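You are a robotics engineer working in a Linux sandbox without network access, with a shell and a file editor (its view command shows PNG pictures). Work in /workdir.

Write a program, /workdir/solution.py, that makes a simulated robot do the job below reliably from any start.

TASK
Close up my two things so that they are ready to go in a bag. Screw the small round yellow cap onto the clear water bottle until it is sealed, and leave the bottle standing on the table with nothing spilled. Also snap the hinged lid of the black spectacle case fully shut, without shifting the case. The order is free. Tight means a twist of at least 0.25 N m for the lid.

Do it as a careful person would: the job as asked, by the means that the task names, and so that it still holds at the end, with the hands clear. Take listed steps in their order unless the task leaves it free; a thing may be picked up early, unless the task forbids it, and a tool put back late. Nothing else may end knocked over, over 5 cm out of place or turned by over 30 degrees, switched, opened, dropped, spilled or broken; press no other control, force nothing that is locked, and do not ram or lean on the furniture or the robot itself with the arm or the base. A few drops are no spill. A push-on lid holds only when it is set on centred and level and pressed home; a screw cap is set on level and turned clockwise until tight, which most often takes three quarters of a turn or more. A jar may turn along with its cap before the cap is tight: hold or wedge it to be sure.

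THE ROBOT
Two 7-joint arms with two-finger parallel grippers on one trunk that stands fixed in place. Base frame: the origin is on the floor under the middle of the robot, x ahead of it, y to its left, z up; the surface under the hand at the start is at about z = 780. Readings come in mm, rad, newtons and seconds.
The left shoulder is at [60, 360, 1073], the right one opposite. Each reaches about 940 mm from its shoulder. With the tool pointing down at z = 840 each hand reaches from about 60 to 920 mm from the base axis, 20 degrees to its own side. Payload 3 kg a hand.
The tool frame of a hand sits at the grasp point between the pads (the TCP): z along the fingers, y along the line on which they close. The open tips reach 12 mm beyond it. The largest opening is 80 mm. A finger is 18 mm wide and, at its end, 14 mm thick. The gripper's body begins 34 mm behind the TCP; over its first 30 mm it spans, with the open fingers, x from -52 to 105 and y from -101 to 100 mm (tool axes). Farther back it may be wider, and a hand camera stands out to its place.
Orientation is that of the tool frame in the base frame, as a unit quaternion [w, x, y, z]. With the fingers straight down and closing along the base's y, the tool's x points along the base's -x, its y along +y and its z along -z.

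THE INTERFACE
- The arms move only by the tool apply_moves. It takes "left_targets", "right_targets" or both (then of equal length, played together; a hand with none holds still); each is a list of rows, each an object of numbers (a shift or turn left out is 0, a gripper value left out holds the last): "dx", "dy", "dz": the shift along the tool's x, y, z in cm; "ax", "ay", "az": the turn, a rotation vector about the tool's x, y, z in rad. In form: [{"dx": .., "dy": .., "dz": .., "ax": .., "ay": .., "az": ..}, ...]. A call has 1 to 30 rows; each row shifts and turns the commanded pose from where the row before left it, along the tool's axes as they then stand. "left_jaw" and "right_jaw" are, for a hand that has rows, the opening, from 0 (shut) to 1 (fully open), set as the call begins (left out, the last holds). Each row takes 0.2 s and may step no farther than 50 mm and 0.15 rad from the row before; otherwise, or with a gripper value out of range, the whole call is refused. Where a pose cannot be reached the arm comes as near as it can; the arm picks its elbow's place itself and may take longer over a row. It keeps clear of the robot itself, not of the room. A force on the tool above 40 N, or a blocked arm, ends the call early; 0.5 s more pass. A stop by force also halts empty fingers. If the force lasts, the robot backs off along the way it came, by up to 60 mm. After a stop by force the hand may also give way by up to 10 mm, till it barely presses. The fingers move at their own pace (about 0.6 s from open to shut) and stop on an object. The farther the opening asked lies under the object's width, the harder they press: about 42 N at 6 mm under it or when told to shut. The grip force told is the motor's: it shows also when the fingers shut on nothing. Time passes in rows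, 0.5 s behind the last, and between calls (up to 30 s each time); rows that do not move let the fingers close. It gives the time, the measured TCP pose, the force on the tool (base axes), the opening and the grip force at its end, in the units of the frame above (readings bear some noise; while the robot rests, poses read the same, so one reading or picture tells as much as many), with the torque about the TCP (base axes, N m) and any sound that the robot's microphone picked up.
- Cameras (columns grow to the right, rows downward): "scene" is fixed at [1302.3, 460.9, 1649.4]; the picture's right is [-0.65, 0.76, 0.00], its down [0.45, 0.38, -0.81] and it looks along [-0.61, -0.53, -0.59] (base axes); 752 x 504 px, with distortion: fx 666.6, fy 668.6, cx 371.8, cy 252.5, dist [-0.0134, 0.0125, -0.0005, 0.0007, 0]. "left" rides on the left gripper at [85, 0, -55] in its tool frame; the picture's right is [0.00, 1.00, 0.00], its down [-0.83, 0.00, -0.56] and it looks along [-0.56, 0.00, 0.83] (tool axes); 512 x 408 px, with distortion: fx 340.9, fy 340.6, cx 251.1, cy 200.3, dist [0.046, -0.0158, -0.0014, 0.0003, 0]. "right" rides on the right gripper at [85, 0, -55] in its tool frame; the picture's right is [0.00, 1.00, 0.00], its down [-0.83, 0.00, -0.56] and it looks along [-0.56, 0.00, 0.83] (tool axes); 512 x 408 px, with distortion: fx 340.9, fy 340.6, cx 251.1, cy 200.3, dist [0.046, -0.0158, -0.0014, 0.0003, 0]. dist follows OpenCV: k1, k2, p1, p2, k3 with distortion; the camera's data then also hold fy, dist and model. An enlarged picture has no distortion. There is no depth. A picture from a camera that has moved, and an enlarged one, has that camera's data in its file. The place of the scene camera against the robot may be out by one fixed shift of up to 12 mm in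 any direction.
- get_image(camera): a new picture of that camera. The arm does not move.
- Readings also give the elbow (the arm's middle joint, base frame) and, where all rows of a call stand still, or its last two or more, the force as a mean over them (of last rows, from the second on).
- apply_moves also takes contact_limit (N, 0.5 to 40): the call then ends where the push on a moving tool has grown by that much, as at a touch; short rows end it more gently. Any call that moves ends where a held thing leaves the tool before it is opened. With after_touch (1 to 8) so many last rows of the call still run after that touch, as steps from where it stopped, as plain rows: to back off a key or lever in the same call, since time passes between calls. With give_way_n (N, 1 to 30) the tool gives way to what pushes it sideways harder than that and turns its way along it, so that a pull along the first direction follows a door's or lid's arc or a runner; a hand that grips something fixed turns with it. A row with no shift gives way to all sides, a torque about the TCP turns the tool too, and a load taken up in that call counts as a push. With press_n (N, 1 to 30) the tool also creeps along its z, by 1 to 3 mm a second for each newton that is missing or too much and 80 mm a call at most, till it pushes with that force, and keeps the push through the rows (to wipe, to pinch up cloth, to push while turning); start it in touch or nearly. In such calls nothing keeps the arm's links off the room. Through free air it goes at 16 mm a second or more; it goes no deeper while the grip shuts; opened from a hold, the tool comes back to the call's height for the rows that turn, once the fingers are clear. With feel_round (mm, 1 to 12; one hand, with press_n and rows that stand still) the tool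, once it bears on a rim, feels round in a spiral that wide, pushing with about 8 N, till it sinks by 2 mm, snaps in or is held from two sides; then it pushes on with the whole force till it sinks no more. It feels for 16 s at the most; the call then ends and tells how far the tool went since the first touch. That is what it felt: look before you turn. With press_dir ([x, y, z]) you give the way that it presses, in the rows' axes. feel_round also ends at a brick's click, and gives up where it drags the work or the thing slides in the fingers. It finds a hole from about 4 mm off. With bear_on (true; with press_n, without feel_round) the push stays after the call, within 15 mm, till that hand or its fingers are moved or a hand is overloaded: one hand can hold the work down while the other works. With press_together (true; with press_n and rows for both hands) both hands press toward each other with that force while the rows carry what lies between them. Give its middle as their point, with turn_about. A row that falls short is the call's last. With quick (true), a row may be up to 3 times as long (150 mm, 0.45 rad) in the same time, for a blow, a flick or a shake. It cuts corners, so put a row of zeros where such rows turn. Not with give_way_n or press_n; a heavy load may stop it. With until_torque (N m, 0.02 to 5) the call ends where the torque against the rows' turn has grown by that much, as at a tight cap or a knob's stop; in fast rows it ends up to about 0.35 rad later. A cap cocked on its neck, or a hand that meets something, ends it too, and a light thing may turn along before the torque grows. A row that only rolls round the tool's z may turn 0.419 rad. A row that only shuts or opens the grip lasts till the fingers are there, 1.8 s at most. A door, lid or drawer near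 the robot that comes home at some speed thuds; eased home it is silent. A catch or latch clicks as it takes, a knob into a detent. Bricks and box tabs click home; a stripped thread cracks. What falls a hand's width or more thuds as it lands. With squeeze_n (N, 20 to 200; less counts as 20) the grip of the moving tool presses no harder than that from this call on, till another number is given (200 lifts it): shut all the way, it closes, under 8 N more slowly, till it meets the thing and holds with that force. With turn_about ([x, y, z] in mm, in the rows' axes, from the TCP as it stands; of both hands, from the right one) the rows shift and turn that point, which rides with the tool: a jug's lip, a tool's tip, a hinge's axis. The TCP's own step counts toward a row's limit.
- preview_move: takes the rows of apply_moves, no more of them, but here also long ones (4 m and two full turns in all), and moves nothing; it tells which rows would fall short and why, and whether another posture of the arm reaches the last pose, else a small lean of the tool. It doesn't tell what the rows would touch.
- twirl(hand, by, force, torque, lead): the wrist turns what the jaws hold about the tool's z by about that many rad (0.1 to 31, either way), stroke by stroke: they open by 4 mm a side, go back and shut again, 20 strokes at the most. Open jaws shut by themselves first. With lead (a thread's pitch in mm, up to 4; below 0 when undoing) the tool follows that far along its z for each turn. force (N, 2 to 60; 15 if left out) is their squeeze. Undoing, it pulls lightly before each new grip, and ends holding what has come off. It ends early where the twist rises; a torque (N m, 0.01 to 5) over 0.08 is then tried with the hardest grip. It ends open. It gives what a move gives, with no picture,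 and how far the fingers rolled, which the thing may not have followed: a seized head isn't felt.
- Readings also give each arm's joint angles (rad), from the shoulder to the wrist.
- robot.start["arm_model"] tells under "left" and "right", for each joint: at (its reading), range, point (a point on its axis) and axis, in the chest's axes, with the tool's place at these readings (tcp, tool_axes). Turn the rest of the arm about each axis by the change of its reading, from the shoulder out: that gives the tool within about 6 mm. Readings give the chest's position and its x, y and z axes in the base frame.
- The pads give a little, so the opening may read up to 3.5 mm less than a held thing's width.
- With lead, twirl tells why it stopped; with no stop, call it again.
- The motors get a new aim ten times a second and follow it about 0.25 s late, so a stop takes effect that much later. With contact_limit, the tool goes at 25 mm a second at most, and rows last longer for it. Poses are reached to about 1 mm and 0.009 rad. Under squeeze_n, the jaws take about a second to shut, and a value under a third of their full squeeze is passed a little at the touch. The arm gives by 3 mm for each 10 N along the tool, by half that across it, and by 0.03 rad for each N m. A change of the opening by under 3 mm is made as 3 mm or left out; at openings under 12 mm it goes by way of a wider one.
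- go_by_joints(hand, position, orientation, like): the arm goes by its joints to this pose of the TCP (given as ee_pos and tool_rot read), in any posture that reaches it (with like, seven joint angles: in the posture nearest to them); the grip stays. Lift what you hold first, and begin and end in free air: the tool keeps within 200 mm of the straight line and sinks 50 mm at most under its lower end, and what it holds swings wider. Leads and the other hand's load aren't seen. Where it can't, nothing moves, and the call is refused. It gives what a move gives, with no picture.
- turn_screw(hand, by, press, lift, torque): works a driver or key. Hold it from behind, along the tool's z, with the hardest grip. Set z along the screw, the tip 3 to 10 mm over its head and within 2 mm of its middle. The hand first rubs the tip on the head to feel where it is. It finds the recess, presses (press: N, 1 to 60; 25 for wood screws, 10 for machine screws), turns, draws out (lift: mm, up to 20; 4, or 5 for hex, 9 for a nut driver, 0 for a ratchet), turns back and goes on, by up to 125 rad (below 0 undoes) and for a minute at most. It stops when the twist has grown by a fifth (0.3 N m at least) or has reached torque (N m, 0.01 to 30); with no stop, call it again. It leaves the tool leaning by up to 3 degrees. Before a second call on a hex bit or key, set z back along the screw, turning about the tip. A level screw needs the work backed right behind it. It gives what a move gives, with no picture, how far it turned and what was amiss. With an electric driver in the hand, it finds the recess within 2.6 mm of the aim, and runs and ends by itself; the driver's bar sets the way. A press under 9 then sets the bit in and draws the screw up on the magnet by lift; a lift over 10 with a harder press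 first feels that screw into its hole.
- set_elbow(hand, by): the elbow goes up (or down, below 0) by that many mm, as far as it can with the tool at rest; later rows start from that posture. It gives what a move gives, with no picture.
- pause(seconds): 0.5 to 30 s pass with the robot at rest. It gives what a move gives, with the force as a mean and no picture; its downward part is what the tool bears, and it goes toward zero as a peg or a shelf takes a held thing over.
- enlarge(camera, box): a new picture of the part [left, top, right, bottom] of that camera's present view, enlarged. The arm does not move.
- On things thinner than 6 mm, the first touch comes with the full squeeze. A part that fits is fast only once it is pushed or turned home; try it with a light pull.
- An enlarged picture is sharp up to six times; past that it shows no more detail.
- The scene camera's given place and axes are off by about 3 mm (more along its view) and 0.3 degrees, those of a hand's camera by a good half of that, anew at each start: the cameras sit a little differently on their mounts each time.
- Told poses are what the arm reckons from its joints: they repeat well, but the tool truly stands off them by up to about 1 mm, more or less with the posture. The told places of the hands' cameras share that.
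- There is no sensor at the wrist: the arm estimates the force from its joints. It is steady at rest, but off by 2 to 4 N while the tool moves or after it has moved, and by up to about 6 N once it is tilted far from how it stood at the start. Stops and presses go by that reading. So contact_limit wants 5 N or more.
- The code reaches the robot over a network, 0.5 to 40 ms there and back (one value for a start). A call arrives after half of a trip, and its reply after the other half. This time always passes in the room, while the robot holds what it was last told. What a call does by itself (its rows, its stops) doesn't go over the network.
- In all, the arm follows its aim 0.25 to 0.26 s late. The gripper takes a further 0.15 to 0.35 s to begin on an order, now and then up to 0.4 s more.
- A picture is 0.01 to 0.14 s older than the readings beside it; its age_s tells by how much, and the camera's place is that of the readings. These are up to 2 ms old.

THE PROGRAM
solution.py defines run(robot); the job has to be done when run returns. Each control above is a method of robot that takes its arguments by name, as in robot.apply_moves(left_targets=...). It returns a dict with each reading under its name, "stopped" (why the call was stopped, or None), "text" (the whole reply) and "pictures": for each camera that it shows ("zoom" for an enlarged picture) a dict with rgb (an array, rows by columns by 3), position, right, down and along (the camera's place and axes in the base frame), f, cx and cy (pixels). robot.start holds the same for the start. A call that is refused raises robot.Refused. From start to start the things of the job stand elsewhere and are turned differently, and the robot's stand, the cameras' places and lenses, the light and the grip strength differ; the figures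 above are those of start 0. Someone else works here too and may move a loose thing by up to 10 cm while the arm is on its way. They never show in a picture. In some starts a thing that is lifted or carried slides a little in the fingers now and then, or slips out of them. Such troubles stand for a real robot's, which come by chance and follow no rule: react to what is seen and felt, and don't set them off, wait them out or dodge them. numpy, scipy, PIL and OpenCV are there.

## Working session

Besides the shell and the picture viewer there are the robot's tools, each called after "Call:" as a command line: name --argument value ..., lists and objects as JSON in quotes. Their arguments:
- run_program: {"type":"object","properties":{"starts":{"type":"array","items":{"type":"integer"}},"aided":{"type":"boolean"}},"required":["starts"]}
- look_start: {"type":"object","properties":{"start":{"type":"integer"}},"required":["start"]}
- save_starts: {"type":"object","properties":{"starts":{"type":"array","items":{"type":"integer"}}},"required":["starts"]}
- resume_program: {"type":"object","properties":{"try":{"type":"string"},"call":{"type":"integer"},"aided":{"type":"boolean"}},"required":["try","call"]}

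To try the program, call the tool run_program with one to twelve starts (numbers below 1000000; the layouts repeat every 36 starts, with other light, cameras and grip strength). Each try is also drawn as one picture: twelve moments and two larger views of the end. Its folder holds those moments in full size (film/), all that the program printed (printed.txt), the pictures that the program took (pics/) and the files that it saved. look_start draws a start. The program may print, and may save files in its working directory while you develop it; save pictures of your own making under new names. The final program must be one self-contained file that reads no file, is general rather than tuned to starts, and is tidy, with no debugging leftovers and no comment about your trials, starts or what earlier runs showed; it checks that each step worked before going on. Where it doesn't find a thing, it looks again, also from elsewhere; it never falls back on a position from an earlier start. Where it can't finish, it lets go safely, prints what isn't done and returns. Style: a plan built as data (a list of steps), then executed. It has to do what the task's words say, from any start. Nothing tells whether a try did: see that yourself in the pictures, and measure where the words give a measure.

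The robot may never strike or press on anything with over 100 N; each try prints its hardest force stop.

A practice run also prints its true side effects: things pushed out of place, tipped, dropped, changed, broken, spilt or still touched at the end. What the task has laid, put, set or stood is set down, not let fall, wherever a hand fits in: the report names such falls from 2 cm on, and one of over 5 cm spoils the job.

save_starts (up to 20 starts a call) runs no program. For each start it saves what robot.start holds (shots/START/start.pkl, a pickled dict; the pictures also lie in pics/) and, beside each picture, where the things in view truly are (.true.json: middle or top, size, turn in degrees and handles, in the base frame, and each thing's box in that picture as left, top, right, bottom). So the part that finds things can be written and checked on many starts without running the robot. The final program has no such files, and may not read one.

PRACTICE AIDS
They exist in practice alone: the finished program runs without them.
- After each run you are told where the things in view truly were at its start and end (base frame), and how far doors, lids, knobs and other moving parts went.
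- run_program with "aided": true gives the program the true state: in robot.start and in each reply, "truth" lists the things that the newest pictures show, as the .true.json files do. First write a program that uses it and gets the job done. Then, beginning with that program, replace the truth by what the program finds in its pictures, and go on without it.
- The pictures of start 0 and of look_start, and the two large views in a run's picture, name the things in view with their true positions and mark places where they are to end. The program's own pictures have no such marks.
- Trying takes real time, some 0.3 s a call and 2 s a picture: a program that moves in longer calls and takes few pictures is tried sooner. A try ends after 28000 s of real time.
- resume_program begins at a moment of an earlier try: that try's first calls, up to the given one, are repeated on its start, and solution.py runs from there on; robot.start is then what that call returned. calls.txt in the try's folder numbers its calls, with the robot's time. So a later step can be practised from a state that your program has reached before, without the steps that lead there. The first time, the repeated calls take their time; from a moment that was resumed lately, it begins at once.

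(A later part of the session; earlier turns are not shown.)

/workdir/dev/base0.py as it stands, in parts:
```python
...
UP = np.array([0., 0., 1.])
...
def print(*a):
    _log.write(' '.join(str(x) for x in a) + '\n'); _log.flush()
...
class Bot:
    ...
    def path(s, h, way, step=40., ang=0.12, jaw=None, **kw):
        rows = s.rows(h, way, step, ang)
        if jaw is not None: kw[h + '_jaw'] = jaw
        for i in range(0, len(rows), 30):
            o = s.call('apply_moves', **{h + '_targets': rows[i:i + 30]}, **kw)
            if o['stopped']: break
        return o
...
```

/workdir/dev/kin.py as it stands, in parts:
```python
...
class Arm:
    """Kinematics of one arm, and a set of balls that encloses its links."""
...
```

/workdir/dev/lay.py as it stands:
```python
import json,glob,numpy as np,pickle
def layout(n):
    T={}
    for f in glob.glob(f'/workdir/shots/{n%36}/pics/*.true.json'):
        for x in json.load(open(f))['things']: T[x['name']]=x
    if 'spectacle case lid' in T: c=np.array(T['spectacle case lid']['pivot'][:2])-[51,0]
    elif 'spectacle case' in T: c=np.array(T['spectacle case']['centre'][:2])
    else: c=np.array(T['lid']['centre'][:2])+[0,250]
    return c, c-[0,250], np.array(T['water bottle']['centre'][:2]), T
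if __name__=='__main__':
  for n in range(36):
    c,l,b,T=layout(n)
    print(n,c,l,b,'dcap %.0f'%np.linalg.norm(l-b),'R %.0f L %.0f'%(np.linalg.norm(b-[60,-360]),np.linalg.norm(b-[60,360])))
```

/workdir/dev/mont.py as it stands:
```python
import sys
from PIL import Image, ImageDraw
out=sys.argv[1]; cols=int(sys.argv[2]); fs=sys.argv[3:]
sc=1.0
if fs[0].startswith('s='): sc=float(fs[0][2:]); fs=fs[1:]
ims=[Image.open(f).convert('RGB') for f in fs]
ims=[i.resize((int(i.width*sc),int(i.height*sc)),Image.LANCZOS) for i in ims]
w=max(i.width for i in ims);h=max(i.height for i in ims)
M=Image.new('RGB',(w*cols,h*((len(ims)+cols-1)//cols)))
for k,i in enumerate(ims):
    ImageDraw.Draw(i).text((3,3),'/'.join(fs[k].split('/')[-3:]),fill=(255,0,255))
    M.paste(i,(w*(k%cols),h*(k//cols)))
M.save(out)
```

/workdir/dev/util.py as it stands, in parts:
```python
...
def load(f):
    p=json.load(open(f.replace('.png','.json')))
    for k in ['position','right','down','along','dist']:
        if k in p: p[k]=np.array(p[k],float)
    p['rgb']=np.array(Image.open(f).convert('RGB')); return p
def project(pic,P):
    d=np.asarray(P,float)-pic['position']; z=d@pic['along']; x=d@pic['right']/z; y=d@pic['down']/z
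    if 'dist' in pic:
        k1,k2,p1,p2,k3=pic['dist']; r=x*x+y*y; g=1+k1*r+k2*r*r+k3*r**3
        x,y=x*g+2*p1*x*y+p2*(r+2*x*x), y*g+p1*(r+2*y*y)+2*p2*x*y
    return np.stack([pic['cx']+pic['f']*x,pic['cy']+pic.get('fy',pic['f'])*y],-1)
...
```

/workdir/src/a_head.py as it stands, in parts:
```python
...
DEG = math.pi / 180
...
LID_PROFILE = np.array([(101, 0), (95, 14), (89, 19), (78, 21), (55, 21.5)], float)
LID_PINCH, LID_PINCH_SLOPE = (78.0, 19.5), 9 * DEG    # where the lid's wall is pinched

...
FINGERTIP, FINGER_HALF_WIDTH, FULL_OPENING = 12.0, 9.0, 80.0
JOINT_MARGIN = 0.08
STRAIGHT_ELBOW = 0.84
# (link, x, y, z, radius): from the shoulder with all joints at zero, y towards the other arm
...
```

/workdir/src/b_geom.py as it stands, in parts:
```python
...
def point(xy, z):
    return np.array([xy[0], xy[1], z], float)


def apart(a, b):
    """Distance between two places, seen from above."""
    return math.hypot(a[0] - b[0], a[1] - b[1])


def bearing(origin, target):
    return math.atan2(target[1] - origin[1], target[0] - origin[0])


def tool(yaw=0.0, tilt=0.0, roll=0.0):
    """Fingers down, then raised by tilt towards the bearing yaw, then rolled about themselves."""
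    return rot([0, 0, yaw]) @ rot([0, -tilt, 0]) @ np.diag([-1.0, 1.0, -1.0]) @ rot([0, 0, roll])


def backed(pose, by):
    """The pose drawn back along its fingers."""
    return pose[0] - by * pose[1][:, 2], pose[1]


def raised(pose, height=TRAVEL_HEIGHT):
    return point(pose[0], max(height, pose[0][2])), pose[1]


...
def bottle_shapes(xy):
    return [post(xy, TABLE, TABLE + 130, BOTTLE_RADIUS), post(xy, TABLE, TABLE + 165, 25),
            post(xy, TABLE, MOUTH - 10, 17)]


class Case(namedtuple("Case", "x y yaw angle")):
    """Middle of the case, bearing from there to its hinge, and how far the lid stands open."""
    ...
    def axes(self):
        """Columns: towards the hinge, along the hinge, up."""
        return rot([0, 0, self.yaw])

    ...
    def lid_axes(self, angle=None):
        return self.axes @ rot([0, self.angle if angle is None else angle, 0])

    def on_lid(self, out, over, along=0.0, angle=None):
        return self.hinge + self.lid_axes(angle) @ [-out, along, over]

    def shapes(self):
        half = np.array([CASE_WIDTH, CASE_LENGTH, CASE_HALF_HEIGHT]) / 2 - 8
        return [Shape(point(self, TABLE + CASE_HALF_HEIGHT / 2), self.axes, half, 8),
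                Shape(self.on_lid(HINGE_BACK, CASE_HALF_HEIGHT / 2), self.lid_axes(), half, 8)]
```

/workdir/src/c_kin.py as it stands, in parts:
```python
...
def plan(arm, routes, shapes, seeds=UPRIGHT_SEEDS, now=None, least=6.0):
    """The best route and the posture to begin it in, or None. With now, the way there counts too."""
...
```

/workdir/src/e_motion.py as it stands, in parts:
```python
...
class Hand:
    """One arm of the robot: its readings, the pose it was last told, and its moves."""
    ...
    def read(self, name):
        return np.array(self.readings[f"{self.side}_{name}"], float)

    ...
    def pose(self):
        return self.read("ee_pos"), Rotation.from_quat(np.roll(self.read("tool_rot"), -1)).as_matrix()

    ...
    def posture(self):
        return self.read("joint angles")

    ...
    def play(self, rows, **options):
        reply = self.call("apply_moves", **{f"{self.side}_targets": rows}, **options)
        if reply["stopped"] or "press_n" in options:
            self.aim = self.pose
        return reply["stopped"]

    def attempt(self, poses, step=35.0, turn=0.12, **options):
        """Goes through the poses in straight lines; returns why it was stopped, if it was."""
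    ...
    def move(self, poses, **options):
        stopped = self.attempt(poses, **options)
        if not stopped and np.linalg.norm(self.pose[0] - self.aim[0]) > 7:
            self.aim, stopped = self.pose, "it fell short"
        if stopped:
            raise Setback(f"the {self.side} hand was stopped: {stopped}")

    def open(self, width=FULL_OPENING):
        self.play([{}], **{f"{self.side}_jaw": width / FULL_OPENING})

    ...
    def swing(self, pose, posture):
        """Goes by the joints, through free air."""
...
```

```bash
cd /workdir; grep "TRUTH" runs/005_start29/log.txt | cut -c1-200; grep -o "left_width: [0-9.]*" runs/005_start29/log.txt | tr '\n' ' '; ls runs/005_start29/pics/*zoom.png | tr '\n' ' '; python dev/mont.py m0.png 3 s=0.7 $(ls runs/005_start29/pics/*zoom.png | sed -n '3p;4p;8p')
```

```text
TRUTH {'spectacle case lid': ([615.0, 135.0, 848.0], 100.0, None, None), 'spectacle case': ([540.0, 135.0, 790.0], None, -90.0, 0)}
TRUTH {'spectacle case lid': ([615.0, 135.0, 848.0], 100.0, None, None), 'spectacle case': ([540.0, 135.0, 790.0], None, -90.0, 0)}
TRUTH {'spectacle case lid': ([615.0, 135.0, 848.0], 100.0, None, None), 'spectacle case': ([540.0, 135.0, 790.0], None, -90.0, 0)}
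TRUTH {'spectacle case lid': ([630.0, 134.0, 851.0], 59.3, None, None), 'spectacle case': ([577.0, 134.0, 801.0], None, -90.0, 14)}
TRUTH {'spectacle case lid': ([623.0, 136.0, 852.0], 57.9, None, None), 'spectacle case': ([577.0, 136.0, 796.0], None, -90.0, 8)}
TRUTH {'spectacle case lid': ([614.0, 136.0, 858.0], 57.9, None, None), 'spectacle case': ([577.0, 136.0, 796.0], None, -90.0, 0)}
TRUTH {'spectacle case lid': ([607.0, 136.0, 861.0], 56.8, None, None), 'spectacle case': ([578.0, 136.0, 796.0], None, -90.0, 7)}
TRUTH {'spectacle case lid': ([598.0, 134.0, 862.0], 51.9, None, None), 'spectacle case': ([577.0, 134.0, 798.0], None, -90.0, 10)}
TRUTH {'spectacle case lid': ([606.0, 135.0, 850.0], 50.8, None, None), 'spectacle case': ([575.0, 134.0, 790.0], None, -89.0, 0)}
TRUTH {'spectacle case lid': ([606.0, 135.0, 850.0], 50.8, None, None), 'spectacle case': ([575.0, 134.0, 790.0], None, -89.0, 0)}
left_width: 80.1 left_width: 80.1 left_width: 80.1 left_width: 48.1 left_width: 48.1 left_width: 6.0 left_width: 6.0 left_width: 6.0 left_width: 6.0 left_width: 6.0 left_width: 47.8 left_width: 47.8 runs/005_start29/pics/004_zoom.png runs/005_start29/pics/009_zoom.png runs/005_start29/pics/012_zoom.png runs/005_start29/pics/016_zoom.png runs/005_start29/pics/019_zoom.png runs/005_start29/pics/022_zoom.png runs/005_start29/pics/025_zoom.png runs/005_start29/pics/029_zoom.png runs/005_start29/pics/032_zoom.png runs/005_start29/pics/035_zoom.png 
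```

View /workdir/m0.png

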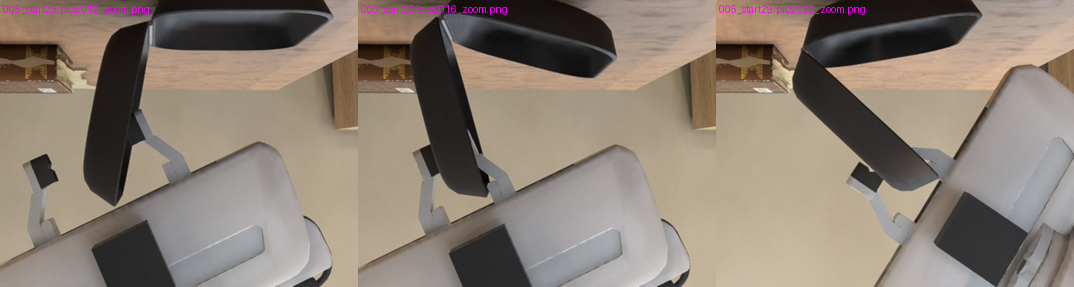

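```bash
cd /workdir/src
cat > f_routes.py <<'E'
# ---------------------------------------------------------------- routes: the ways to do each thing

NECK_GRIP = RING_TOP                        # height at which the bottle is carried
CARRY_LIFT = 8.0
BODY_GRIP, BODY_SHORT = TABLE + 97, 5.0     # height of the hold on the bottle, and TCP short of its axis
TIP_OVER_TABLE = 2.2


def leaning_tools(arm, place, tilts, turns):
    """(cost, rotation) of tools that close level: upright all round, or leaning away from the shoulder."""
    out = bearing(arm.shoulder, place)
    tools = [(abs(turn) / 200, tool(out + turn * DEG)) for turn in range(-180, 180, 30)]
    for tilt in tilts:
        tools += [(0.3 + tilt / 15 + abs(turn) / 60 + roll / 4, tool(out + turn * DEG, tilt * DEG, roll))
                  for turn in turns for roll in (0.0, math.pi)]
    return tools


def carry_route(path, R, cost=0.0):
    """Over the bottle, onto its neck, along the path just off the table, and away."""
    grip, leave = (point(path[0], NECK_GRIP), R), (point(path[-1], NECK_GRIP), R)
    carry = [(point(xy, NECK_GRIP + CARRY_LIFT), R) for xy in path]
    return Route(cost, [raised(backed(grip, 60)), backed(grip, 45), grip, *carry,
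                        leave, backed(leave, 45), raised(backed(leave, 60))], R)


def carry_routes(arm, path):
    return [carry_route(path, R, cost)
            for cost, R in leaning_tools(arm, path[0], (10, 20, 30, 38, 46), (-30, 0, 30))]


def cap_route(cap, R, cost=0.0):
    """Over the cap, near it, and on it with the fingertips just off the table."""
    lowest = FINGERTIP * -R[2, 2] + FINGER_HALF_WIDTH * abs(R[2, 0])
    grip = (point(cap - 0.5 * FINGERTIP * R[:, 2], TABLE + TIP_OVER_TABLE + lowest), R)
    return Route(cost, [raised(backed(grip, 50)), backed(grip, 50), grip], R)


def cap_routes(arm, cap):
    return [cap_route(cap, R, cost) for cost, R in leaning_tools(arm, cap, (6, 12, 20, 28, 36), (-45, -20, 0, 20, 45))]


def hold_route(bottle, yaw):
    """Level, with the camera on top: down beside the bottle, then up to its body."""
    grip = backed((point(bottle, BODY_GRIP), tool(yaw, math.pi / 2, math.pi)), BODY_SHORT)
    return Route(0.0, [raised(backed(grip, 70), MOUTH + 45), backed(grip, 70), backed(grip, 25)], yaw)


def hold_routes(bottle):
    return [hold_route(bottle, yaw * DEG) for yaw in range(-120, 31, 15)]


def screw_route(arm, bottle):
    """Upright over the bottle's mouth, with room to turn both ways."""
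    out = bearing(arm.shoulder, bottle)
    turns = [(point(bottle, MOUTH + 4), tool(out + turn * DEG)) for turn in (45, -45, 135)]
    return Route(0.0, [raised(turns[0])] + turns, None)


Pinch = namedtuple("Pinch", "roll along lead end")


def pinch_pose(case, pinch, angle, along_angle=None):
    """The fingers on both faces of the lid's wall, with the lid at this angle."""
    side = np.array([[0, 0, 1], [pinch.roll, 0, 0], [0, pinch.roll, 0]], float)
    place = case.on_lid(*LID_PINCH, pinch.along, angle if along_angle is None else along_angle)
    return place, case.lid_axes(angle - LID_PINCH_SLOPE) @ side


def swing_route(case, pinch):
    """Over the lid, astride it, round its hinge, and off it. Far out, the hand leads the lid a little."""
    first = pinch_pose(case, pinch, case.angle - pinch.lead, case.angle - pinch.lead / 2)
    arc = [pinch_pose(case, pinch, a) for a in np.linspace(case.angle - pinch.lead, pinch.end, 10)]
    cost = pinch.lead / (3 * DEG) + abs(pinch.along) / 40 + (pinch.end - 54 * DEG) / (6 * DEG)
    return Route(cost, [raised(backed(first, 55)), backed(first, 55), first, *arc,
                        backed(arc[-1], 50), raised(backed(arc[-1], 50))], pinch)


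def swing_routes(case):
    return [swing_route(case, Pinch(roll, along, lead * DEG, end * DEG))
            for roll in (1, -1) for along in (0, 25, -25) for lead in (0, 3, 6, 9, 12, 16, 22) for end in (54, 60)
            if case.angle - lead * DEG > end * DEG]


def press_route(case, R, cost=0.0):
    """Shut fingertips on the lid's crest, moving as a flat face that rolls on it all the way down."""
    angles = np.linspace(0, case.angle, 2 + int(case.angle / (4 * DEG)))
    crest = (LID_PROFILE @ [np.sin(angles), np.cos(angles)]).max(axis=0)
    rolled = np.concatenate([[0], np.cumsum(np.diff(angles) * (crest[1:] + crest[:-1]) / 2)])
    lowest = FINGERTIP * -R[2, 2] + FINGER_HALF_WIDTH * abs(R[2, 0])
    tips = [case.hinge + case.axes @ [back - 86, 0, high] for back, high in zip(rolled, crest)][::-1]
    poses = [(point(tip - FINGERTIP * R[:, 2], tip[2] + lowest), R) for tip in tips]
    near = (poses[0][0] + 30 * UP, R)
    return Route(cost, [raised(near), near, *poses], R)


def press_routes(arm, case):
    tools = [(0.0, tool(case.yaw + turn * DEG)) for turn in (90, -90)]
    tools += [(1 + cost, R) for cost, R in leaning_tools(arm, case, (8, 16, 24), (0,))]
    return [press_route(case, R, cost) for cost, R in tools]


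E
cat > /tmp/t.py <<'E'
import pickle,time,sys
sys.path.insert(0,'/workdir/dev')
from lay import layout
for f in ['a_head','b_geom','c_kin','f_routes']: exec(open(f'/workdir/src/{f}.py').read())
s=pickle.load(open('/workdir/shots/23/start.pkl','rb'))
L,Rr=Arm('left',s),Arm('right',s)
def tl(R): return '%.0f'%(math.acos(min(1,-R[2,2]))/DEG)
for n in range(36):
    c,cap,b,T=layout(n); case=Case(c[0],c[1],0,100*DEG); t=time.time(); cap=point(cap,780)
    bs=bottle_shapes(b); shut=case._replace(angle=0)
    o=[]
    p=plan(L,swing_routes(case),[]); o.append('swing %s'%(p and (p.route.choice.roll,p.route.choice.along,round(p.route.choice.lead/DEG),round(p.route.choice.end/DEG),round(p.clearance))  ,))
    p=plan(L,swing_routes(case),bs); o.append('b:%s'%(p and round(p.clearance)))
    p=plan(L,press_routes(L,case._replace(angle=54*DEG)),[]); o.append('press %s'%(p and tl(p.route.choice)))
    p=plan(Rr,cap_routes(Rr,cap),case.shapes()); o.append('cap %s'%(p and tl(p.route.choice)))
    p=plan(Rr,cap_routes(Rr,cap),case.shapes()+bs); o.append('b:%s'%(p and (tl(p.route.choice),round(p.clearance)),))
    p=plan(Rr,[screw_route(Rr,b)],[]); o.append('screw %s'%(bool(p)))
    if p:
        p=plan(L,hold_routes(b),shut.shapes()+bs+Rr.shapes(p.final_posture),OVERTURNED_SEEDS); o.append('hold %s'%(p and (round(p.route.choice/DEG),round(p.clearance)),))
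    for A in (L,Rr):
        p=plan(A,carry_routes(A,[b,b-[100,0]]),case.shapes()); o.append('carry %s'%(p and tl(p.route.choice)))
    print(n,*o,'%.1fs'%(time.time()-t))
E
python /tmp/t.py
```

```text
0 swing (1, 25, 3, 54, 53) b:53 press 0 cap 0 b:('0', 17) screw True hold None carry None carry 0 1.0s
1 swing (1, 25, 12, 54, 53) b:53 press 0 cap 6 b:('20', 8) screw False carry 46 carry 30 0.8s
2 swing (1, 0, 0, 54, 53) b:53 press 0 cap 0 b:('0', 42) screw False carry None carry 38 1.0s
3 swing (1, 0, 0, 54, 53) b:35 press 0 cap 0 b:('0', 42) screw False carry 10 carry 38 1.0s
4 swing (1, 25, 12, 54, 53) b:13 press 8 cap 0 b:('0', 42) screw False carry 38 carry 38 0.8s
5 swing (1, 0, 0, 54, 53) b:53 press 0 cap 0 b:('0', 42) screw False carry 20 carry None 1.0s
6 swing (1, 0, 3, 54, 53) b:53 press 0 cap 0 b:('0', 39) screw False carry 38 carry 30 0.9s
7 swing (1, 0, 12, 54, 53) b:41 press 0 cap 12 b:('12', 32) screw False carry 0 carry 30 0.9s
8 swing (1, 0, 3, 54, 53) b:53 press 0 cap 6 b:('6', 41) screw False carry 46 carry None 0.9s
9 swing (1, 0, 0, 54, 53) b:53 press 0 cap 0 b:('0', 8) screw True hold (-60, 16) carry 0 carry 0 1.0s
10 swing (1, 0, 9, 54, 53) b:53 press 0 cap 0 b:None screw True hold (-60, 22) carry 10 carry 0 0.8s
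11 swing (1, 0, 0, 54, 53) b:53 press 0 cap 0 b:('12', 10) screw True hold (15, 10) carry 0 carry 0 1.0s
12 swing (1, 25, 16, 54, 53) b:53 press 8 cap 0 b:('12', 13) screw False carry None carry 10 0.8s
13 swing (1, 0, 12, 54, 53) b:53 press 0 cap 6 b:('6', 41) screw False carry 46 carry None 0.8s
14 swing (1, 0, 0, 54, 53) b:8 press 0 cap 0 b:('0', 42) screw False carry 20 carry None 0.8s
15 swing (1, 0, 0, 54, 53) b:33 press 0 cap 0 b:('0', 42) screw False carry 30 carry 20 0.9s
16 swing (1, 0, 0, 54, 53) b:53 press 0 cap 0 b:('0', 40) screw True hold (-60, 17) carry 0 carry 0 1.0s
17 swing (1, 0, 12, 54, 53) b:22 press 0 cap 12 b:('12', 32) screw False carry 38 carry None 0.8s
18 swing (1, 0, 6, 54, 53) b:53 press 0 cap 0 b:('0', 42) screw True hold (-60, 26) carry 46 carry 0 0.9s
19 swing (1, 25, 0, 54, 53) b:10 press 0 cap 0 b:('0', 42) screw False carry 30 carry None 0.8s
20 swing (1, 0, 0, 54, 53) b:53 press 0 cap 0 b:None screw False carry 0 carry 0 1.0s
21 swing (1, 0, 3, 54, 53) b:53 press 0 cap 6 b:('6', 7) screw True hold (-60, 22) carry 10 carry 0 1.0s
22 swing (1, 0, 0, 54, 53) b:53 press 0 cap 0 b:('0', 18) screw False carry 10 carry 20 1.0s
23 swing (1, 0, 16, 54, 53) b:53 press 8 cap 0 b:('36', 10) screw True hold (-75, 17) carry 10 carry 0 0.8s
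24 swing (-1, 0, 0, 54, 53) b:53 press 0 cap 6 b:('20', 17) screw False carry 10 carry 10 1.0s
25 swing (1, 0, 0, 54, 53) b:53 press 0 cap 0 b:('0', 41) screw False carry 20 carry 10 1.0s
26 swing (1, 0, 0, 54, 53) b:12 press 0 cap 0 b:('0', 42) screw False carry 10 carry 30 0.9s
27 swing (1, 0, 0, 54, 53) b:53 press 0 cap 0 b:('0', 42) screw False carry 38 carry 20 1.0s
28 swing (1, 25, 12, 54, 53) b:53 press 0 cap 0 b:('0', 12) screw True hold (-60, 18) carry 0 carry 0 0.8s
29 swing (1, 0, 0, 54, 53) b:53 press 0 cap 0 b:('0', 42) screw False carry 38 carry 30 0.9s
30 swing (1, 0, 0, 54, 53) b:53 press 0 cap 0 b:('0', 42) screw False carry 20 carry 20 1.0s
31 swing (1, 0, 6, 54, 53) b:53 press 0 cap 0 b:('0', 41) screw False carry None carry 10 0.9s
32 swing (1, 25, 3, 54, 53) b:20 press 0 cap 0 b:('0', 42) screw False carry 38 carry 38 0.9s
33 swing (1, 0, 0, 54, 53) b:53 press 0 cap 0 b:None screw True hold (-60, 17) carry 0 carry 0 1.0s
34 swing (1, 0, 3, 54, 53) b:53 press 0 cap 6 b:None screw True hold (-60, 17) carry 0 carry 0 1.0s
35 swing (1, 0, 3, 54, 53) b:53 press 0 cap 6 b:('6', 41) screw False carry 46 carry 20 0.9s
```

```bash
cd /workdir/src
cat > z_log.py <<'E'
# ---------------------------------------------------------------- DEV
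import builtins, pickle
np.set_printoptions(precision=1, suppress=True, linewidth=200)
_log = open('log.txt', 'w')
def log(*a):
    _log.write(' '.join(str(x) for x in a) + '\n'); _log.flush()
def print(*a):
    log('PRINT', *a); builtins.print(*a)
def things(reply):
    t = reply.get('truth') or []
    return {x['name']: x for x in (t.get('things', []) if isinstance(t, dict) else t)}
def extra(reply):
    return [l for l in reply['text'].split('\n') if l and not l.startswith(('left_', 'right_', 'chest', 'right joints', 'left joints', 'time_s'))]
_call = Hand.call
def _logged(self, name, **kw):
    try: r = _call(self, name, **kw)
    except Setback as e:
        log('  !!', e); raise
    log('  %6.1f' % r['time_s'], self.side[0], name, {k: (len(v) if 'targets' in k else v) for k, v in kw.items() if k not in ('position', 'orientation', 'like', 'hand')},
        'tcp', self.pose[0], 'w', self.width, 'F', self.read('ft_force'), 'q', np.round(self.posture, 2).tolist(), *extra(r))
    return r
Hand.call = _logged
E
cat > /tmp/x.py <<'E'
def run(robot):
    rd = dict(robot.start); L = Hand('left', robot, rd); R = Hand('right', robot, rd)
    for h, z, y in ((L, 874, 400), (R, 1000, -330)):
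        h.move([(np.array([700, y, 1100.]), tool())])
        for x in range(830, 872, 6):
            h.attempt([(np.array([x, y, z + 130.]), tool())] if x == 830 else [], step=30)
            h.attempt([(np.array([x, y, z + (130. if h is L else 0)]), tool())], step=30)
            log('dist', apart(h.arm.shoulder, (x, y)), 'got', apart(h.arm.shoulder, h.pose[0]), h.posture[3])
E
cat a_head.py b_geom.py c_kin.py e_motion.py z_log.py /tmp/x.py | sed 's/(L, 874, 400), (R, 1000, -330)/(L, 744, 400), (R, 1000, -330)/' > ../solution.py
```

```text
(no output)
```

Call:
run_program --starts '[16]' --aided true

```text
start 16: the program ran to its end; ended at 20 s after 18 calls; force stops 0; side effects: none; picture: runs/014_start16/film.png
truly, at the start (base frame, mm): water bottle middle [621.0, 82.0, 886.0], turned -86.0 degrees; spectacle case lid middle [765.0, 223.0, 848.0], turned to 100.0 degrees (shut 0.0, open 100.0); lid middle [690.0, -27.0, 786.0], turned -90.0 degrees
truly, at the end (base frame, mm): water bottle middle [621.0, 82.0, 886.0], turned -86.0 degrees; spectacle case lid middle [765.0, 223.0, 848.0], turned to 100.0 degrees (shut 0.0, open 100.0); poetry book cover middle [930.0, 316.0, 811.0], turned to -0.0 degrees (shut 0.0, open 180.0); book middle [930.0, 312.0, 795.0], turned -90.0 degrees; kitchen scale tare button middle [844.0, -325.0, 799.0], slid to -0.0 (shut 0.0, open 2.0); dust cloth middle [957.0, 573.0, 781.0], its own corners [[800.0, 719.0, 781.0], [809.0, 437.0, 783.0], [1096.0, 436.0, 781.0], [1088.0, 719.0, 781.0]], 100% lying open; kitchen scale middle [930.0, -270.0, 789.0], turned -90.0 degrees; left table drawer middle [748.0, 395.0, 657.0], slid to 0.0 (shut 0.0, open 330.0); index card middle [855.0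, -450.0, 780.0], turned -85.0 degrees; book label middle [1082.0, 300.0, 780.0], turned -90.0 degrees; spectacle case middle [690.0, 223.0, 790.0], turned -90.0 degrees; index card middle [955.0, -445.0, 780.0], turned -93.0 degrees; ink pad middle [1055.0, -415.0, 786.0], turned -90.0 degrees; spray bottle trigger middle [1117.0, -166.0, 1005.0], turned to -0.0 degrees (shut 0.0, open 20.0); spray bottle middle [1130.0, -200.0, 915.0], turned -70.0 degrees; paste tub lid middle [1165.0, 270.0, 826.0], turned -90.0 degrees
truly, parts that move: spectacle case lid turns from 0 (shut) to 100 (open) degrees: 100 at the start, 100 to 100 on the way, 100 at the end; poetry book cover turns from 0 (shut) to 180 (open) degrees: -0 at the start, -0 to -0 on the way, -0 at the end; left table drawer slides from 0 (shut) to 330 (open) mm: 0 at the start, 0 to 0 on the way, 0 at the end; press platen slides from 0 (shut) to 60 (open) mm: 0 at the start, 0 to 0 on the way, 0 at the end; kitchen scale tare button slides from 0 (shut) to 2 (open) mm: -0 at the start, -0 to -0 on the way, -0 at the end; spray bottle trigger turns from 0 (shut) to 20 (open) degrees: -0 at the start, -0 to -0 on the way, -0 at the end
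```

```bash
cd /workdir; d=$(ls -d runs/* | tail -1); echo $d; grep "dist" $d/log.txt | cut -c1-330; grep "reach" $d/log.txt | head -2
```

```text
runs/014_start16
dist 771.0382610480494 got 770.5441324155288 1.11
dist 777.0302439416371 got 776.000876288165 1.061
dist 783.0223496171741 got 782.5383952241576 0.995
dist 789.0145752772885 got 788.5949023421341 0.925
dist 795.0069182088921 got 794.4026497941708 0.843
dist 800.9993757800314 got 801.1042503944166 0.737
dist 806.9919454368799 got 806.3926834985546 0.553
dist 770.5841939723394 got 758.4015295343225 1.105
dist 776.5796803934545 got 764.2088785142449 1.056
dist 782.5752359997089 got 769.8925444501979 0.997
dist 788.570859213045 got 775.4651313888975 0.935
dist 794.5665485030187 got 782.2792979492683 0.85
dist 800.5623023850173 got 787.9637047478773 0.75
dist 806.5581194185575 got 793.7446692734384 0.602
    13.5 r apply_moves {'right_targets': 5} tcp [ 817.9 -330.1 1126.9] w 80.1 F [ 0.5 -0.8 -0.3] q [0.05, 0.95, -0.05, 0.45, 0.04, 1.74, 0.03] right hand out of reach, approached as far as the arm can: row 5 (row 5: the arm is stretched; short by 12.0 mm and 0.0 rad)
```

```bash
cd /workdir/src; sed -i 's/^STRAIGHT_ELBOW = 0.84/STRAIGHT_ELBOW = 0.66/' a_head.py
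cat > /tmp/x.py <<'E'
def run(robot):
    rd = dict(robot.start); L = Hand('left', robot, rd); R = Hand('right', robot, rd)
    W = {}
    def tr(tag, cams=('scene', 'left', 'right')):
        for c in cams:
            T = things(robot.get_image(camera=c)); W.update(T)
        g = lambda n, k: W.get(n, {}).get(k)
        log('##', tag, 'bottle', g('water bottle', 'centre'), g('water bottle', 'tilt'), 'piv', g('spectacle case lid', 'pivot'), g('spectacle case lid', 'now'), 'case', g('spectacle case', 'centre'), g('spectacle case', 'yaw'), g('spectacle case', 'tilt'))
    L.move([(np.array([480, 320, 1230.]), tool(-.3, .2))]); R.move([(np.array([480, -280, 1230.]), tool(.4, .2))])
    tr('start')
    b = np.array(W['water bottle']['centre'][:2]); piv = W['spectacle case lid']['pivot']
    case = Case(piv[0] - 51, piv[1], 0, 100 * DEG)
    spot = np.array([case.x - 20, case.y - 330 if b[1] < case.y - 250 else case.y - 170])
    path = [b, np.array([b[0], spot[1]]), spot]
    best = None
    for h, o in ((R, L), (L, R)):
        p = plan(h.arm, carry_routes(h.arm, path), case.shapes() + o.arm.shapes(o.posture), now=h.posture)
        if p and (best is None or p.route.cost < best[1].route.cost): best = h, p
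    h, p = best; P = p.route.poses; home, hq = h.pose, h.posture
    log('##', h.side, 'tilt', math.acos(-P[0][1][2, 2]) / DEG, p.posture.round(2).tolist())
    h.swing(P[0], p.posture); h.move([P[0]], **{h.side + '_jaw': .75}); tr('hover', [h.side])
    h.move([P[1]]); tr('near', [h.side])
    h.move([P[2]], step=10); h.grip(60); tr('grip', [h.side])
    h.move([P[3]], step=4); tr('lift', [h.side])
    for q in P[4:-3]:
        h.move([q], step=10); tr('carry', [h.side])
    h.attempt([(P[-3][0] - UP, P[-3][1])], step=3, contact_limit=6); tr('down', [h.side])
    h.open(60); tr('open', [h.side]); h.move(P[-2:], step=15); tr('off', [h.side])
    h.swing(home, hq)
    p = plan(L.arm, swing_routes(case), bottle_shapes(spot) + R.arm.shapes(R.posture), now=L.posture)
    P = p.route.poses; log('##', p.route.choice)
    L.swing(P[0], p.posture); L.move([P[0]], left_jaw=.65); tr('hover', ['left'])
    L.move([P[1]]); tr('near', ['left']); L.move([P[2]], step=10); tr('astride', ['left'])
    L.grip(30); tr('pinched', ['left'])
    L.move([P[3]], step=3); tr('settled', ['left'])
    for i in (4, 7, 10):
        L.move(P[i:i + 3], step=5, turn=.045); tr('arc', ['left'])
    L.open(52); tr('open', ['left']); L.move([P[-2]], step=10); tr('off', ['left']); L.move([P[-1]])
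    piv = W['spectacle case lid']['pivot']
    case = Case(piv[0] - 51, piv[1], (W['spectacle case']['yaw'] + 90) * DEG if 'spectacle case' in W else 0, W['spectacle case lid']['now'] * DEG)
    p = plan(L.arm, press_routes(L.arm, case), bottle_shapes(spot) + R.arm.shapes(R.posture), now=L.posture)
    P = p.route.poses
    L.swing(P[0], p.posture); L.move([P[1]], left_jaw=0); tr('over', ['left']); L.move([P[2]], step=6); tr('touch', ['left'])
    for i in range(3, len(P), 3):
        s = L.attempt(P[i:i + 3], step=5); tr('push', ['left'])
    L.play([{}] * 8, press_n=8); tr('pressed', ['left'])
    L.move([raised(L.aim)]); tr('end')
E
cat a_head.py b_geom.py c_kin.py e_motion.py f_routes.py z_log.py /tmp/x.py > ../solution.py
```

```text
(no output)
```

Call:
run_program --starts '[17,29]' --aided true

```text
start 17: the program crashed; ended at 3 s after 5 calls; force stops 0; side effects: none; picture: runs/015_start17/film.png
truly, at the start (base frame, mm): water bottle middle [943.0, 171.0, 886.0], turned -48.0 degrees; spectacle case lid middle [865.0, 220.0, 848.0], turned to 100.0 degrees (shut 0.0, open 100.0)
truly, at the end (base frame, mm): water bottle middle [943.0, 171.0, 886.0], turned -48.0 degrees; spectacle case lid middle [865.0, 220.0, 848.0], turned to 100.0 degrees (shut 0.0, open 100.0)
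truly, parts that move: spectacle case lid turns from 0 (shut) to 100 (open) degrees: 100 at the start, 100 to 100 on the way, 100 at the end
Traceback (most recent call last):
  File "solution.py", line 494, in run
    h, p = best; P = p.route.poses; home, hq = h.pose, h.posture
    ^^^^
TypeError: cannot unpack non-iterable NoneType object

start 29: the program ran to its end; ended at 65 s after 70 calls; force stops 0; side effects: water was pushed out of place; picture: runs/015_start29/film.png
truly, at the start (base frame, mm): water bottle middle [865.0, -19.0, 886.0], turned -30.0 degrees; spectacle case lid middle [615.0, 135.0, 848.0], turned to 100.0 degrees (shut 0.0, open 100.0); lid middle [540.0, -115.0, 786.0], turned -90.0 degrees
truly, at the end (base frame, mm): water bottle middle [520.0, -38.0, 886.0], turned -29.0 degrees; spectacle case lid middle [548.0, 134.0, 817.0], turned to -0.0 degrees (shut 0.0, open 100.0); spectacle case middle [548.0, 134.0, 790.0], turned -90.0 degrees; lid middle [540.0, -115.0, 786.0], turned -90.0 degrees; middle table drawer middle [598.0, -25.0, 657.0], slid to 0.0 (shut 0.0, open 330.0)
truly, parts that move: spectacle case lid turns from 0 (shut) to 100 (open) degrees: 100 at the start, -0 to 100 on the way, -0 at the end; spray bottle trigger turns from 0 (shut) to 20 (open) degrees: -0 at the start, -0 to -0 on the way, -0 at the end; desk fan vanes turns from 0 (shut) to 180 (open) degrees: -0 at the start, -0 to -0 on the way, -0 at the end; kitchen scale tare button slides from 0 (shut) to 2 (open) mm: -0 at the start, -0 to -0 on the way, -0 at the end; desk fan speed dial turns from 0 (shut) to 120 (open) degrees: 0 at the start, 0 to 0 on the way, 0 at the end; ink pad lid turns from 0 (shut) to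 180 (open) degrees: 180 at the start, 180 to 180 on the way, 180 at the end; middle table drawer slides from 0 (shut) to 330 (open) mm: 0 at the start, 0 to 0 on the way, 0 at the end; poetry book cover turns from 0 (shut) to 180 (open) degrees: -0 at the start, -0 to -0 on the way, -0 at the end
```

```bash
cd /workdir; for d in $(ls -d runs/* | tail -2); do echo $d; grep "##\|heard\|stopp\|!!" $d/log.txt | sed 's/\.0\b//g; s/ q \[[^]]*\]//' | cut -c1-200; done
```

```text
runs/015_start17
## start bottle [943, 171, 886] 0 piv [841, 220, 801] 100 case None None None
runs/015_start29
## start bottle [865, -19, 886] 0 piv [591, 135, 801] 100 case None None None
## right tilt 29.99999999999999 [0.47, 0.75, -0.1, 1.16, 0.1, 0.72, -0.05]
## hover bottle [865, -19, 886] 0 piv [591, 135, 801] 100 case None None None
## near bottle [865, -19, 886] 0 piv [591, 135, 801] 100 case None None None
## grip bottle [865, -19, 887] 0 piv [591, 135, 801] 100 case None None None
## lift bottle [865, -19, 895] 0 piv [591, 135, 801] 100 case None None None
## carry bottle [865, -35, 895] 0 piv [591, 135, 801] 100 case None None None
## carry bottle [520, -37, 893] 0 piv [591, 135, 801] 100 case [540, 135, 790] -90 0
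    22.9 r apply_moves {'right_targets': 3, 'contact_limit': 6} tcp [520.4 -37.7 982.6] w 26.8 F [ 1.2  1.2 -3. ] stopped in row 3 (right hand): the force on the tool changed by as much as was asked; 
## down bottle [520, -37, 887] 0 piv [591, 135, 801] 100 case [540, 135, 790] -90 0
## open bottle [520, -38, 886] 0 piv [591, 135, 801] 100 case [540, 135, 790] -90 0
## off bottle [520, -38, 886] 0 piv [591, 135, 801] 100 case [540, 135, 790] -90 0
## Pinch(roll=1, along=0, lead=0, end=0.9424777960769379)
## hover bottle [520, -38, 886] 0 piv [591, 135, 801] 100 case [540, 135, 790] -90 0
## near bottle [520, -38, 886] 0 piv [591, 135, 801] 100 case [540, 135, 790] -90 0
## astride bottle [520, -38, 886] 0 piv [591, 135, 801] 100 case [540, 135, 790] -90 0
## pinched bottle [520, -38, 886] 0 piv [591, 135, 801] 100 case [540, 135, 791] -90 0
## settled bottle [520, -38, 886] 0 piv [591, 135, 801] 100 case [540, 135, 791] -90 0
## arc bottle [520, -38, 886] 0 piv [589, 134, 801] 85 case [539, 134, 791] -90 0
## arc bottle [520, -38, 886] 0 piv [589, 135, 801] 69.8 case [539, 135, 791] -90 0
## arc bottle [520, -38, 886] 0 piv [589, 135, 801] 54.2 case [539, 135, 790] -90 0
## open bottle [520, -38, 886] 0 piv [589, 135, 801] 54.1 case [539, 135, 790] -90 0
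## off bottle [520, -38, 886] 0 piv [589, 135, 801] 54.1 case [539, 135, 790] -90 0
## over bottle [520, -38, 886] 0 piv [589, 135, 801] 54.1 case [539, 135, 790] -90 0
## touch bottle [520, -38, 886] 0 piv [590, 134, 801] 53.6 case [540, 134, 790] -90 0
## push bottle [520, -38, 886] 0 piv [596, 135, 801] 37.6 case [546, 135, 790] -90 0
## push bottle [520, -38, 886] 0 piv [597, 134, 801] 26.4 case [547, 134, 790] -90 0
## push bottle [520, -38, 886] 0 piv [597, 134, 801] 16.4 case [547, 134, 790] -90 0
## push bottle [520, -38, 886] 0 piv [598, 134, 801] 5.6 case [547, 134, 790] -90 0
    61 l apply_moves {'left_targets': 3} tcp [503.8 135.3 835.3] w 0 F [ 0.7 -1.8  3.5] heard: click
## push bottle [520, -38, 886] 0 piv [599, 134, 801] -0 case [548, 134, 790] -90 0
## pressed bottle [520, -38, 886] 0 piv [599, 134, 801] -0 case [548, 134, 790] -90 0
## end bottle [520, -38, 886] 0 piv [599, 134, 801] -0 case [548, 134, 790] -90 0
```

```bash
cd /workdir; d=runs/015_start29; tail -22 $d/log.txt | grep -v "##" | sed 's/ q \[[^]]*\]//' | cut -c1-150; grep -n "" $d/calls.txt | tail -24 | head -8 | tr '\n' ';'; python dev/mont.py m0.png 4 s=0.8 $(ls $d/pics/*left.png | tail -9 | head -8)
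```

```text
    45.5 l apply_moves {'left_targets': 5} tcp [524.4 136.2 911. ] w 52.3 F [ 0.5 -1.   0.5]
    47.0 l apply_moves {'left_targets': 5} tcp [ 524.3  136.6 1068.2] w 52.3 F [-0.7 -1.2  0.6]
    49.7 l go_by_joints {} tcp [ 555.6  134.8 1068.4] w 52.3 F [1.2 0.6 0.3]
    51.3 l apply_moves {'left_targets': 5, 'left_jaw': 0} tcp [556.1 135.6 927.6] w 0.0 F [ 0.5 -0.8  1.2]
    52.8 l apply_moves {'left_targets': 5} tcp [556.4 135.3 900.2] w 0.0 F [-2.7  0.7  4.2]
    54.6 l apply_moves {'left_targets': 6} tcp [540.1 135.7 887.2] w 0.0 F [ 1.6 -0.7  2.1]
    56.4 l apply_moves {'left_targets': 6} tcp [525.6 135.9 874. ] w 0.0 F [1.7 0.1 1.4]
    58.1 l apply_moves {'left_targets': 6} tcp [514.8 135.8 860.6] w 0.0 F [-0.2  1.1  1.3]
    59.9 l apply_moves {'left_targets': 6} tcp [507.1 136.  844. ] w 0.0 F [-0.5 -0.3  1.4]
    61.0 l apply_moves {'left_targets': 3} tcp [503.8 135.3 835.3] w 0.0 F [ 0.7 -1.8  3.5] heard: click
    63.2 l apply_moves {'left_targets': 8, 'press_n': 8} tcp [504.2 135.2 835.1] w 0.0 F [-0.3 -0.6  8.9]
    65.2 l apply_moves {'left_targets': 7} tcp [ 504.7  136.2 1065.2] w 0.0 F [ 0.6 -1.1  0.7]
47:47 45.5 s apply_moves;48:48 45.5 s get_image;49:49 47.0 s apply_moves;50:50 49.7 s go_by_joints;51:51 51.3 s apply_moves;52:52 51.3 s get_image;53:53 52.8 s apply_moves;54:54 52.9 s get_image;
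```

View /workdir/m0.png

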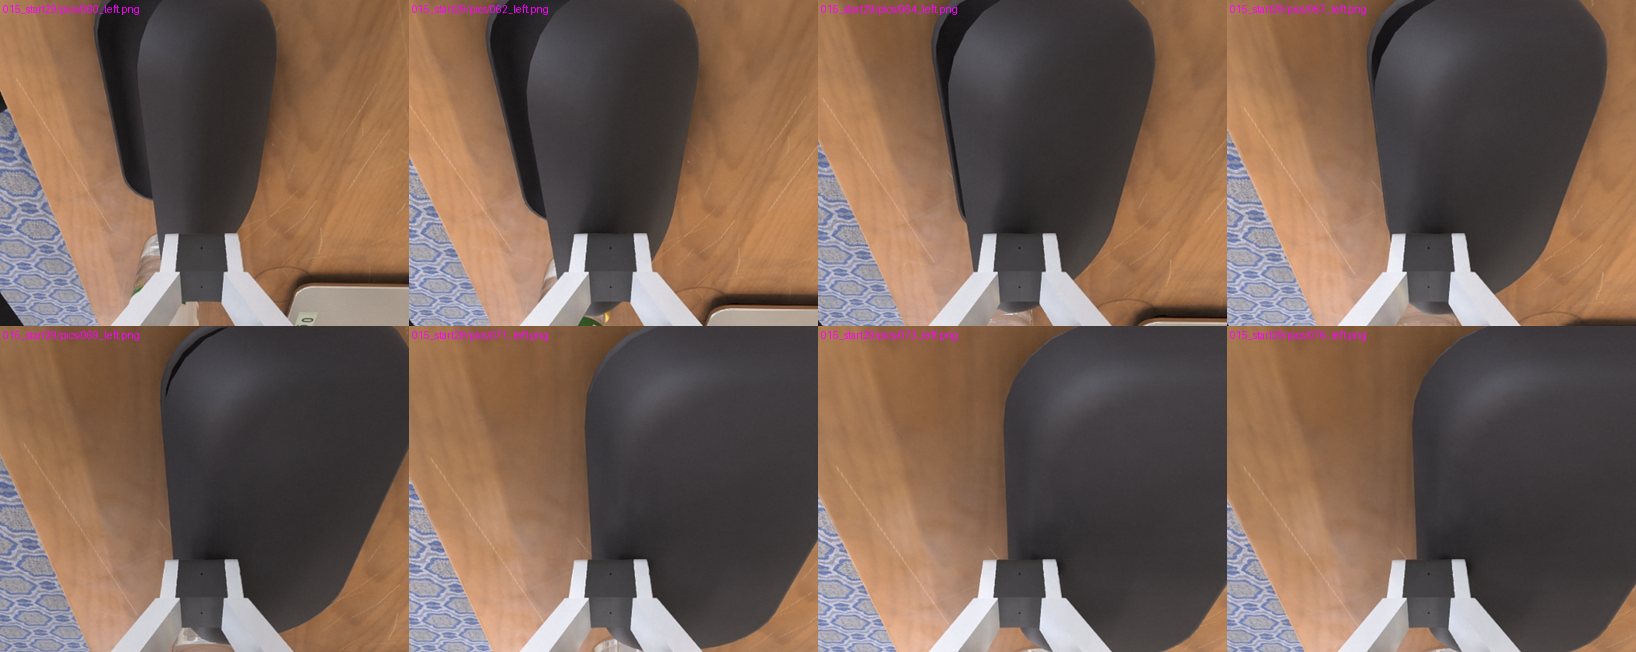

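```bash
cd /workdir/src; python - <<'E'
s=open('f_routes.py').read()
a=s.index('def press_route('); b=s.index('def press_routes(')
s=s[:a]+'''def press_route(case, R, cost=0.0):
    """Shut fingertips on the lid's crest, round the hinge with it all the way down."""
    lowest = FINGERTIP * -R[2, 2] + FINGER_HALF_WIDTH * abs(R[2, 0])
    tips = [case.on_lid(*LID_CREST, angle=a) + 4 * case.axes[:, 0] for a in np.linspace(case.angle + 6 * DEG, 0, 14)]
    poses = [(point(tip - FINGERTIP * R[:, 2], tip[2] + lowest), R) for tip in tips]
    near = (poses[0][0] + 40 * UP, R)
    return Route(cost, [raised(near), near, *poses], R)


'''+s[b:]
open('f_routes.py','w').write(s)
s=open('a_head.py').read()
s=s.replace('''LID_PINCH, LID''','''LID_CREST = (92.0, 21.7)                    # the corner by which the lid is pressed down
LID_PINCH, LID''')
open('a_head.py','w').write(s)
E
cat > /tmp/c.py <<'E'
import sys; sys.path.insert(0,'/workdir/dev')
import numpy as np,cv2,pickle
from util import *; from lay import layout
import matplotlib; matplotlib.use('Agg'); import matplotlib.pyplot as plt
E
python /tmp/c.py 2>&1 | tail -1
cat > /tmp/c.py <<'E'
import sys; sys.path.insert(0,'/workdir/dev')
import numpy as np,cv2,pickle
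from util import *; from lay import layout
tiles=[];ring=[]
for n in range(36):
    c,cap,b,T=layout(n)
    for cam,P,lst,h in (('right',[*cap,787],tiles,22),('right',[*b,975],ring,22),('left',[*b,975],ring,22)):
        pic=load(f'/workdir/shots/{n}/pics/000_{cam}.png'); u=project(pic,P)
        im=cv2.getRectSubPix(pic['rgb'],(2*h,2*h),(float(u[0]),float(u[1])))
        if not(0<u[0]<512 and 0<u[1]<408): im=im*0
        lst.append(cv2.resize(im,(132,132),interpolation=cv2.INTER_CUBIC))
al=tiles+ring
Image.fromarray(np.vstack([np.hstack(al[i:i+12]) for i in range(0,108,12)])).save('/workdir/m0.png')
ims=[cv2.resize(load(f'/workdir/shots/{n}/pics/000_{cam}.png')['rgb'],(400,319),interpolation=cv2.INTER_AREA) for n in (3,5,14,17,29,30) for cam in ('right','left')]
Image.fromarray(np.vstack([np.hstack(ims[i:i+4]) for i in range(0,12,4)])).save('/workdir/m1.png')
E
python /tmp/c.py
```

```text
ModuleNotFoundError: No module named 'matplotlib'
```

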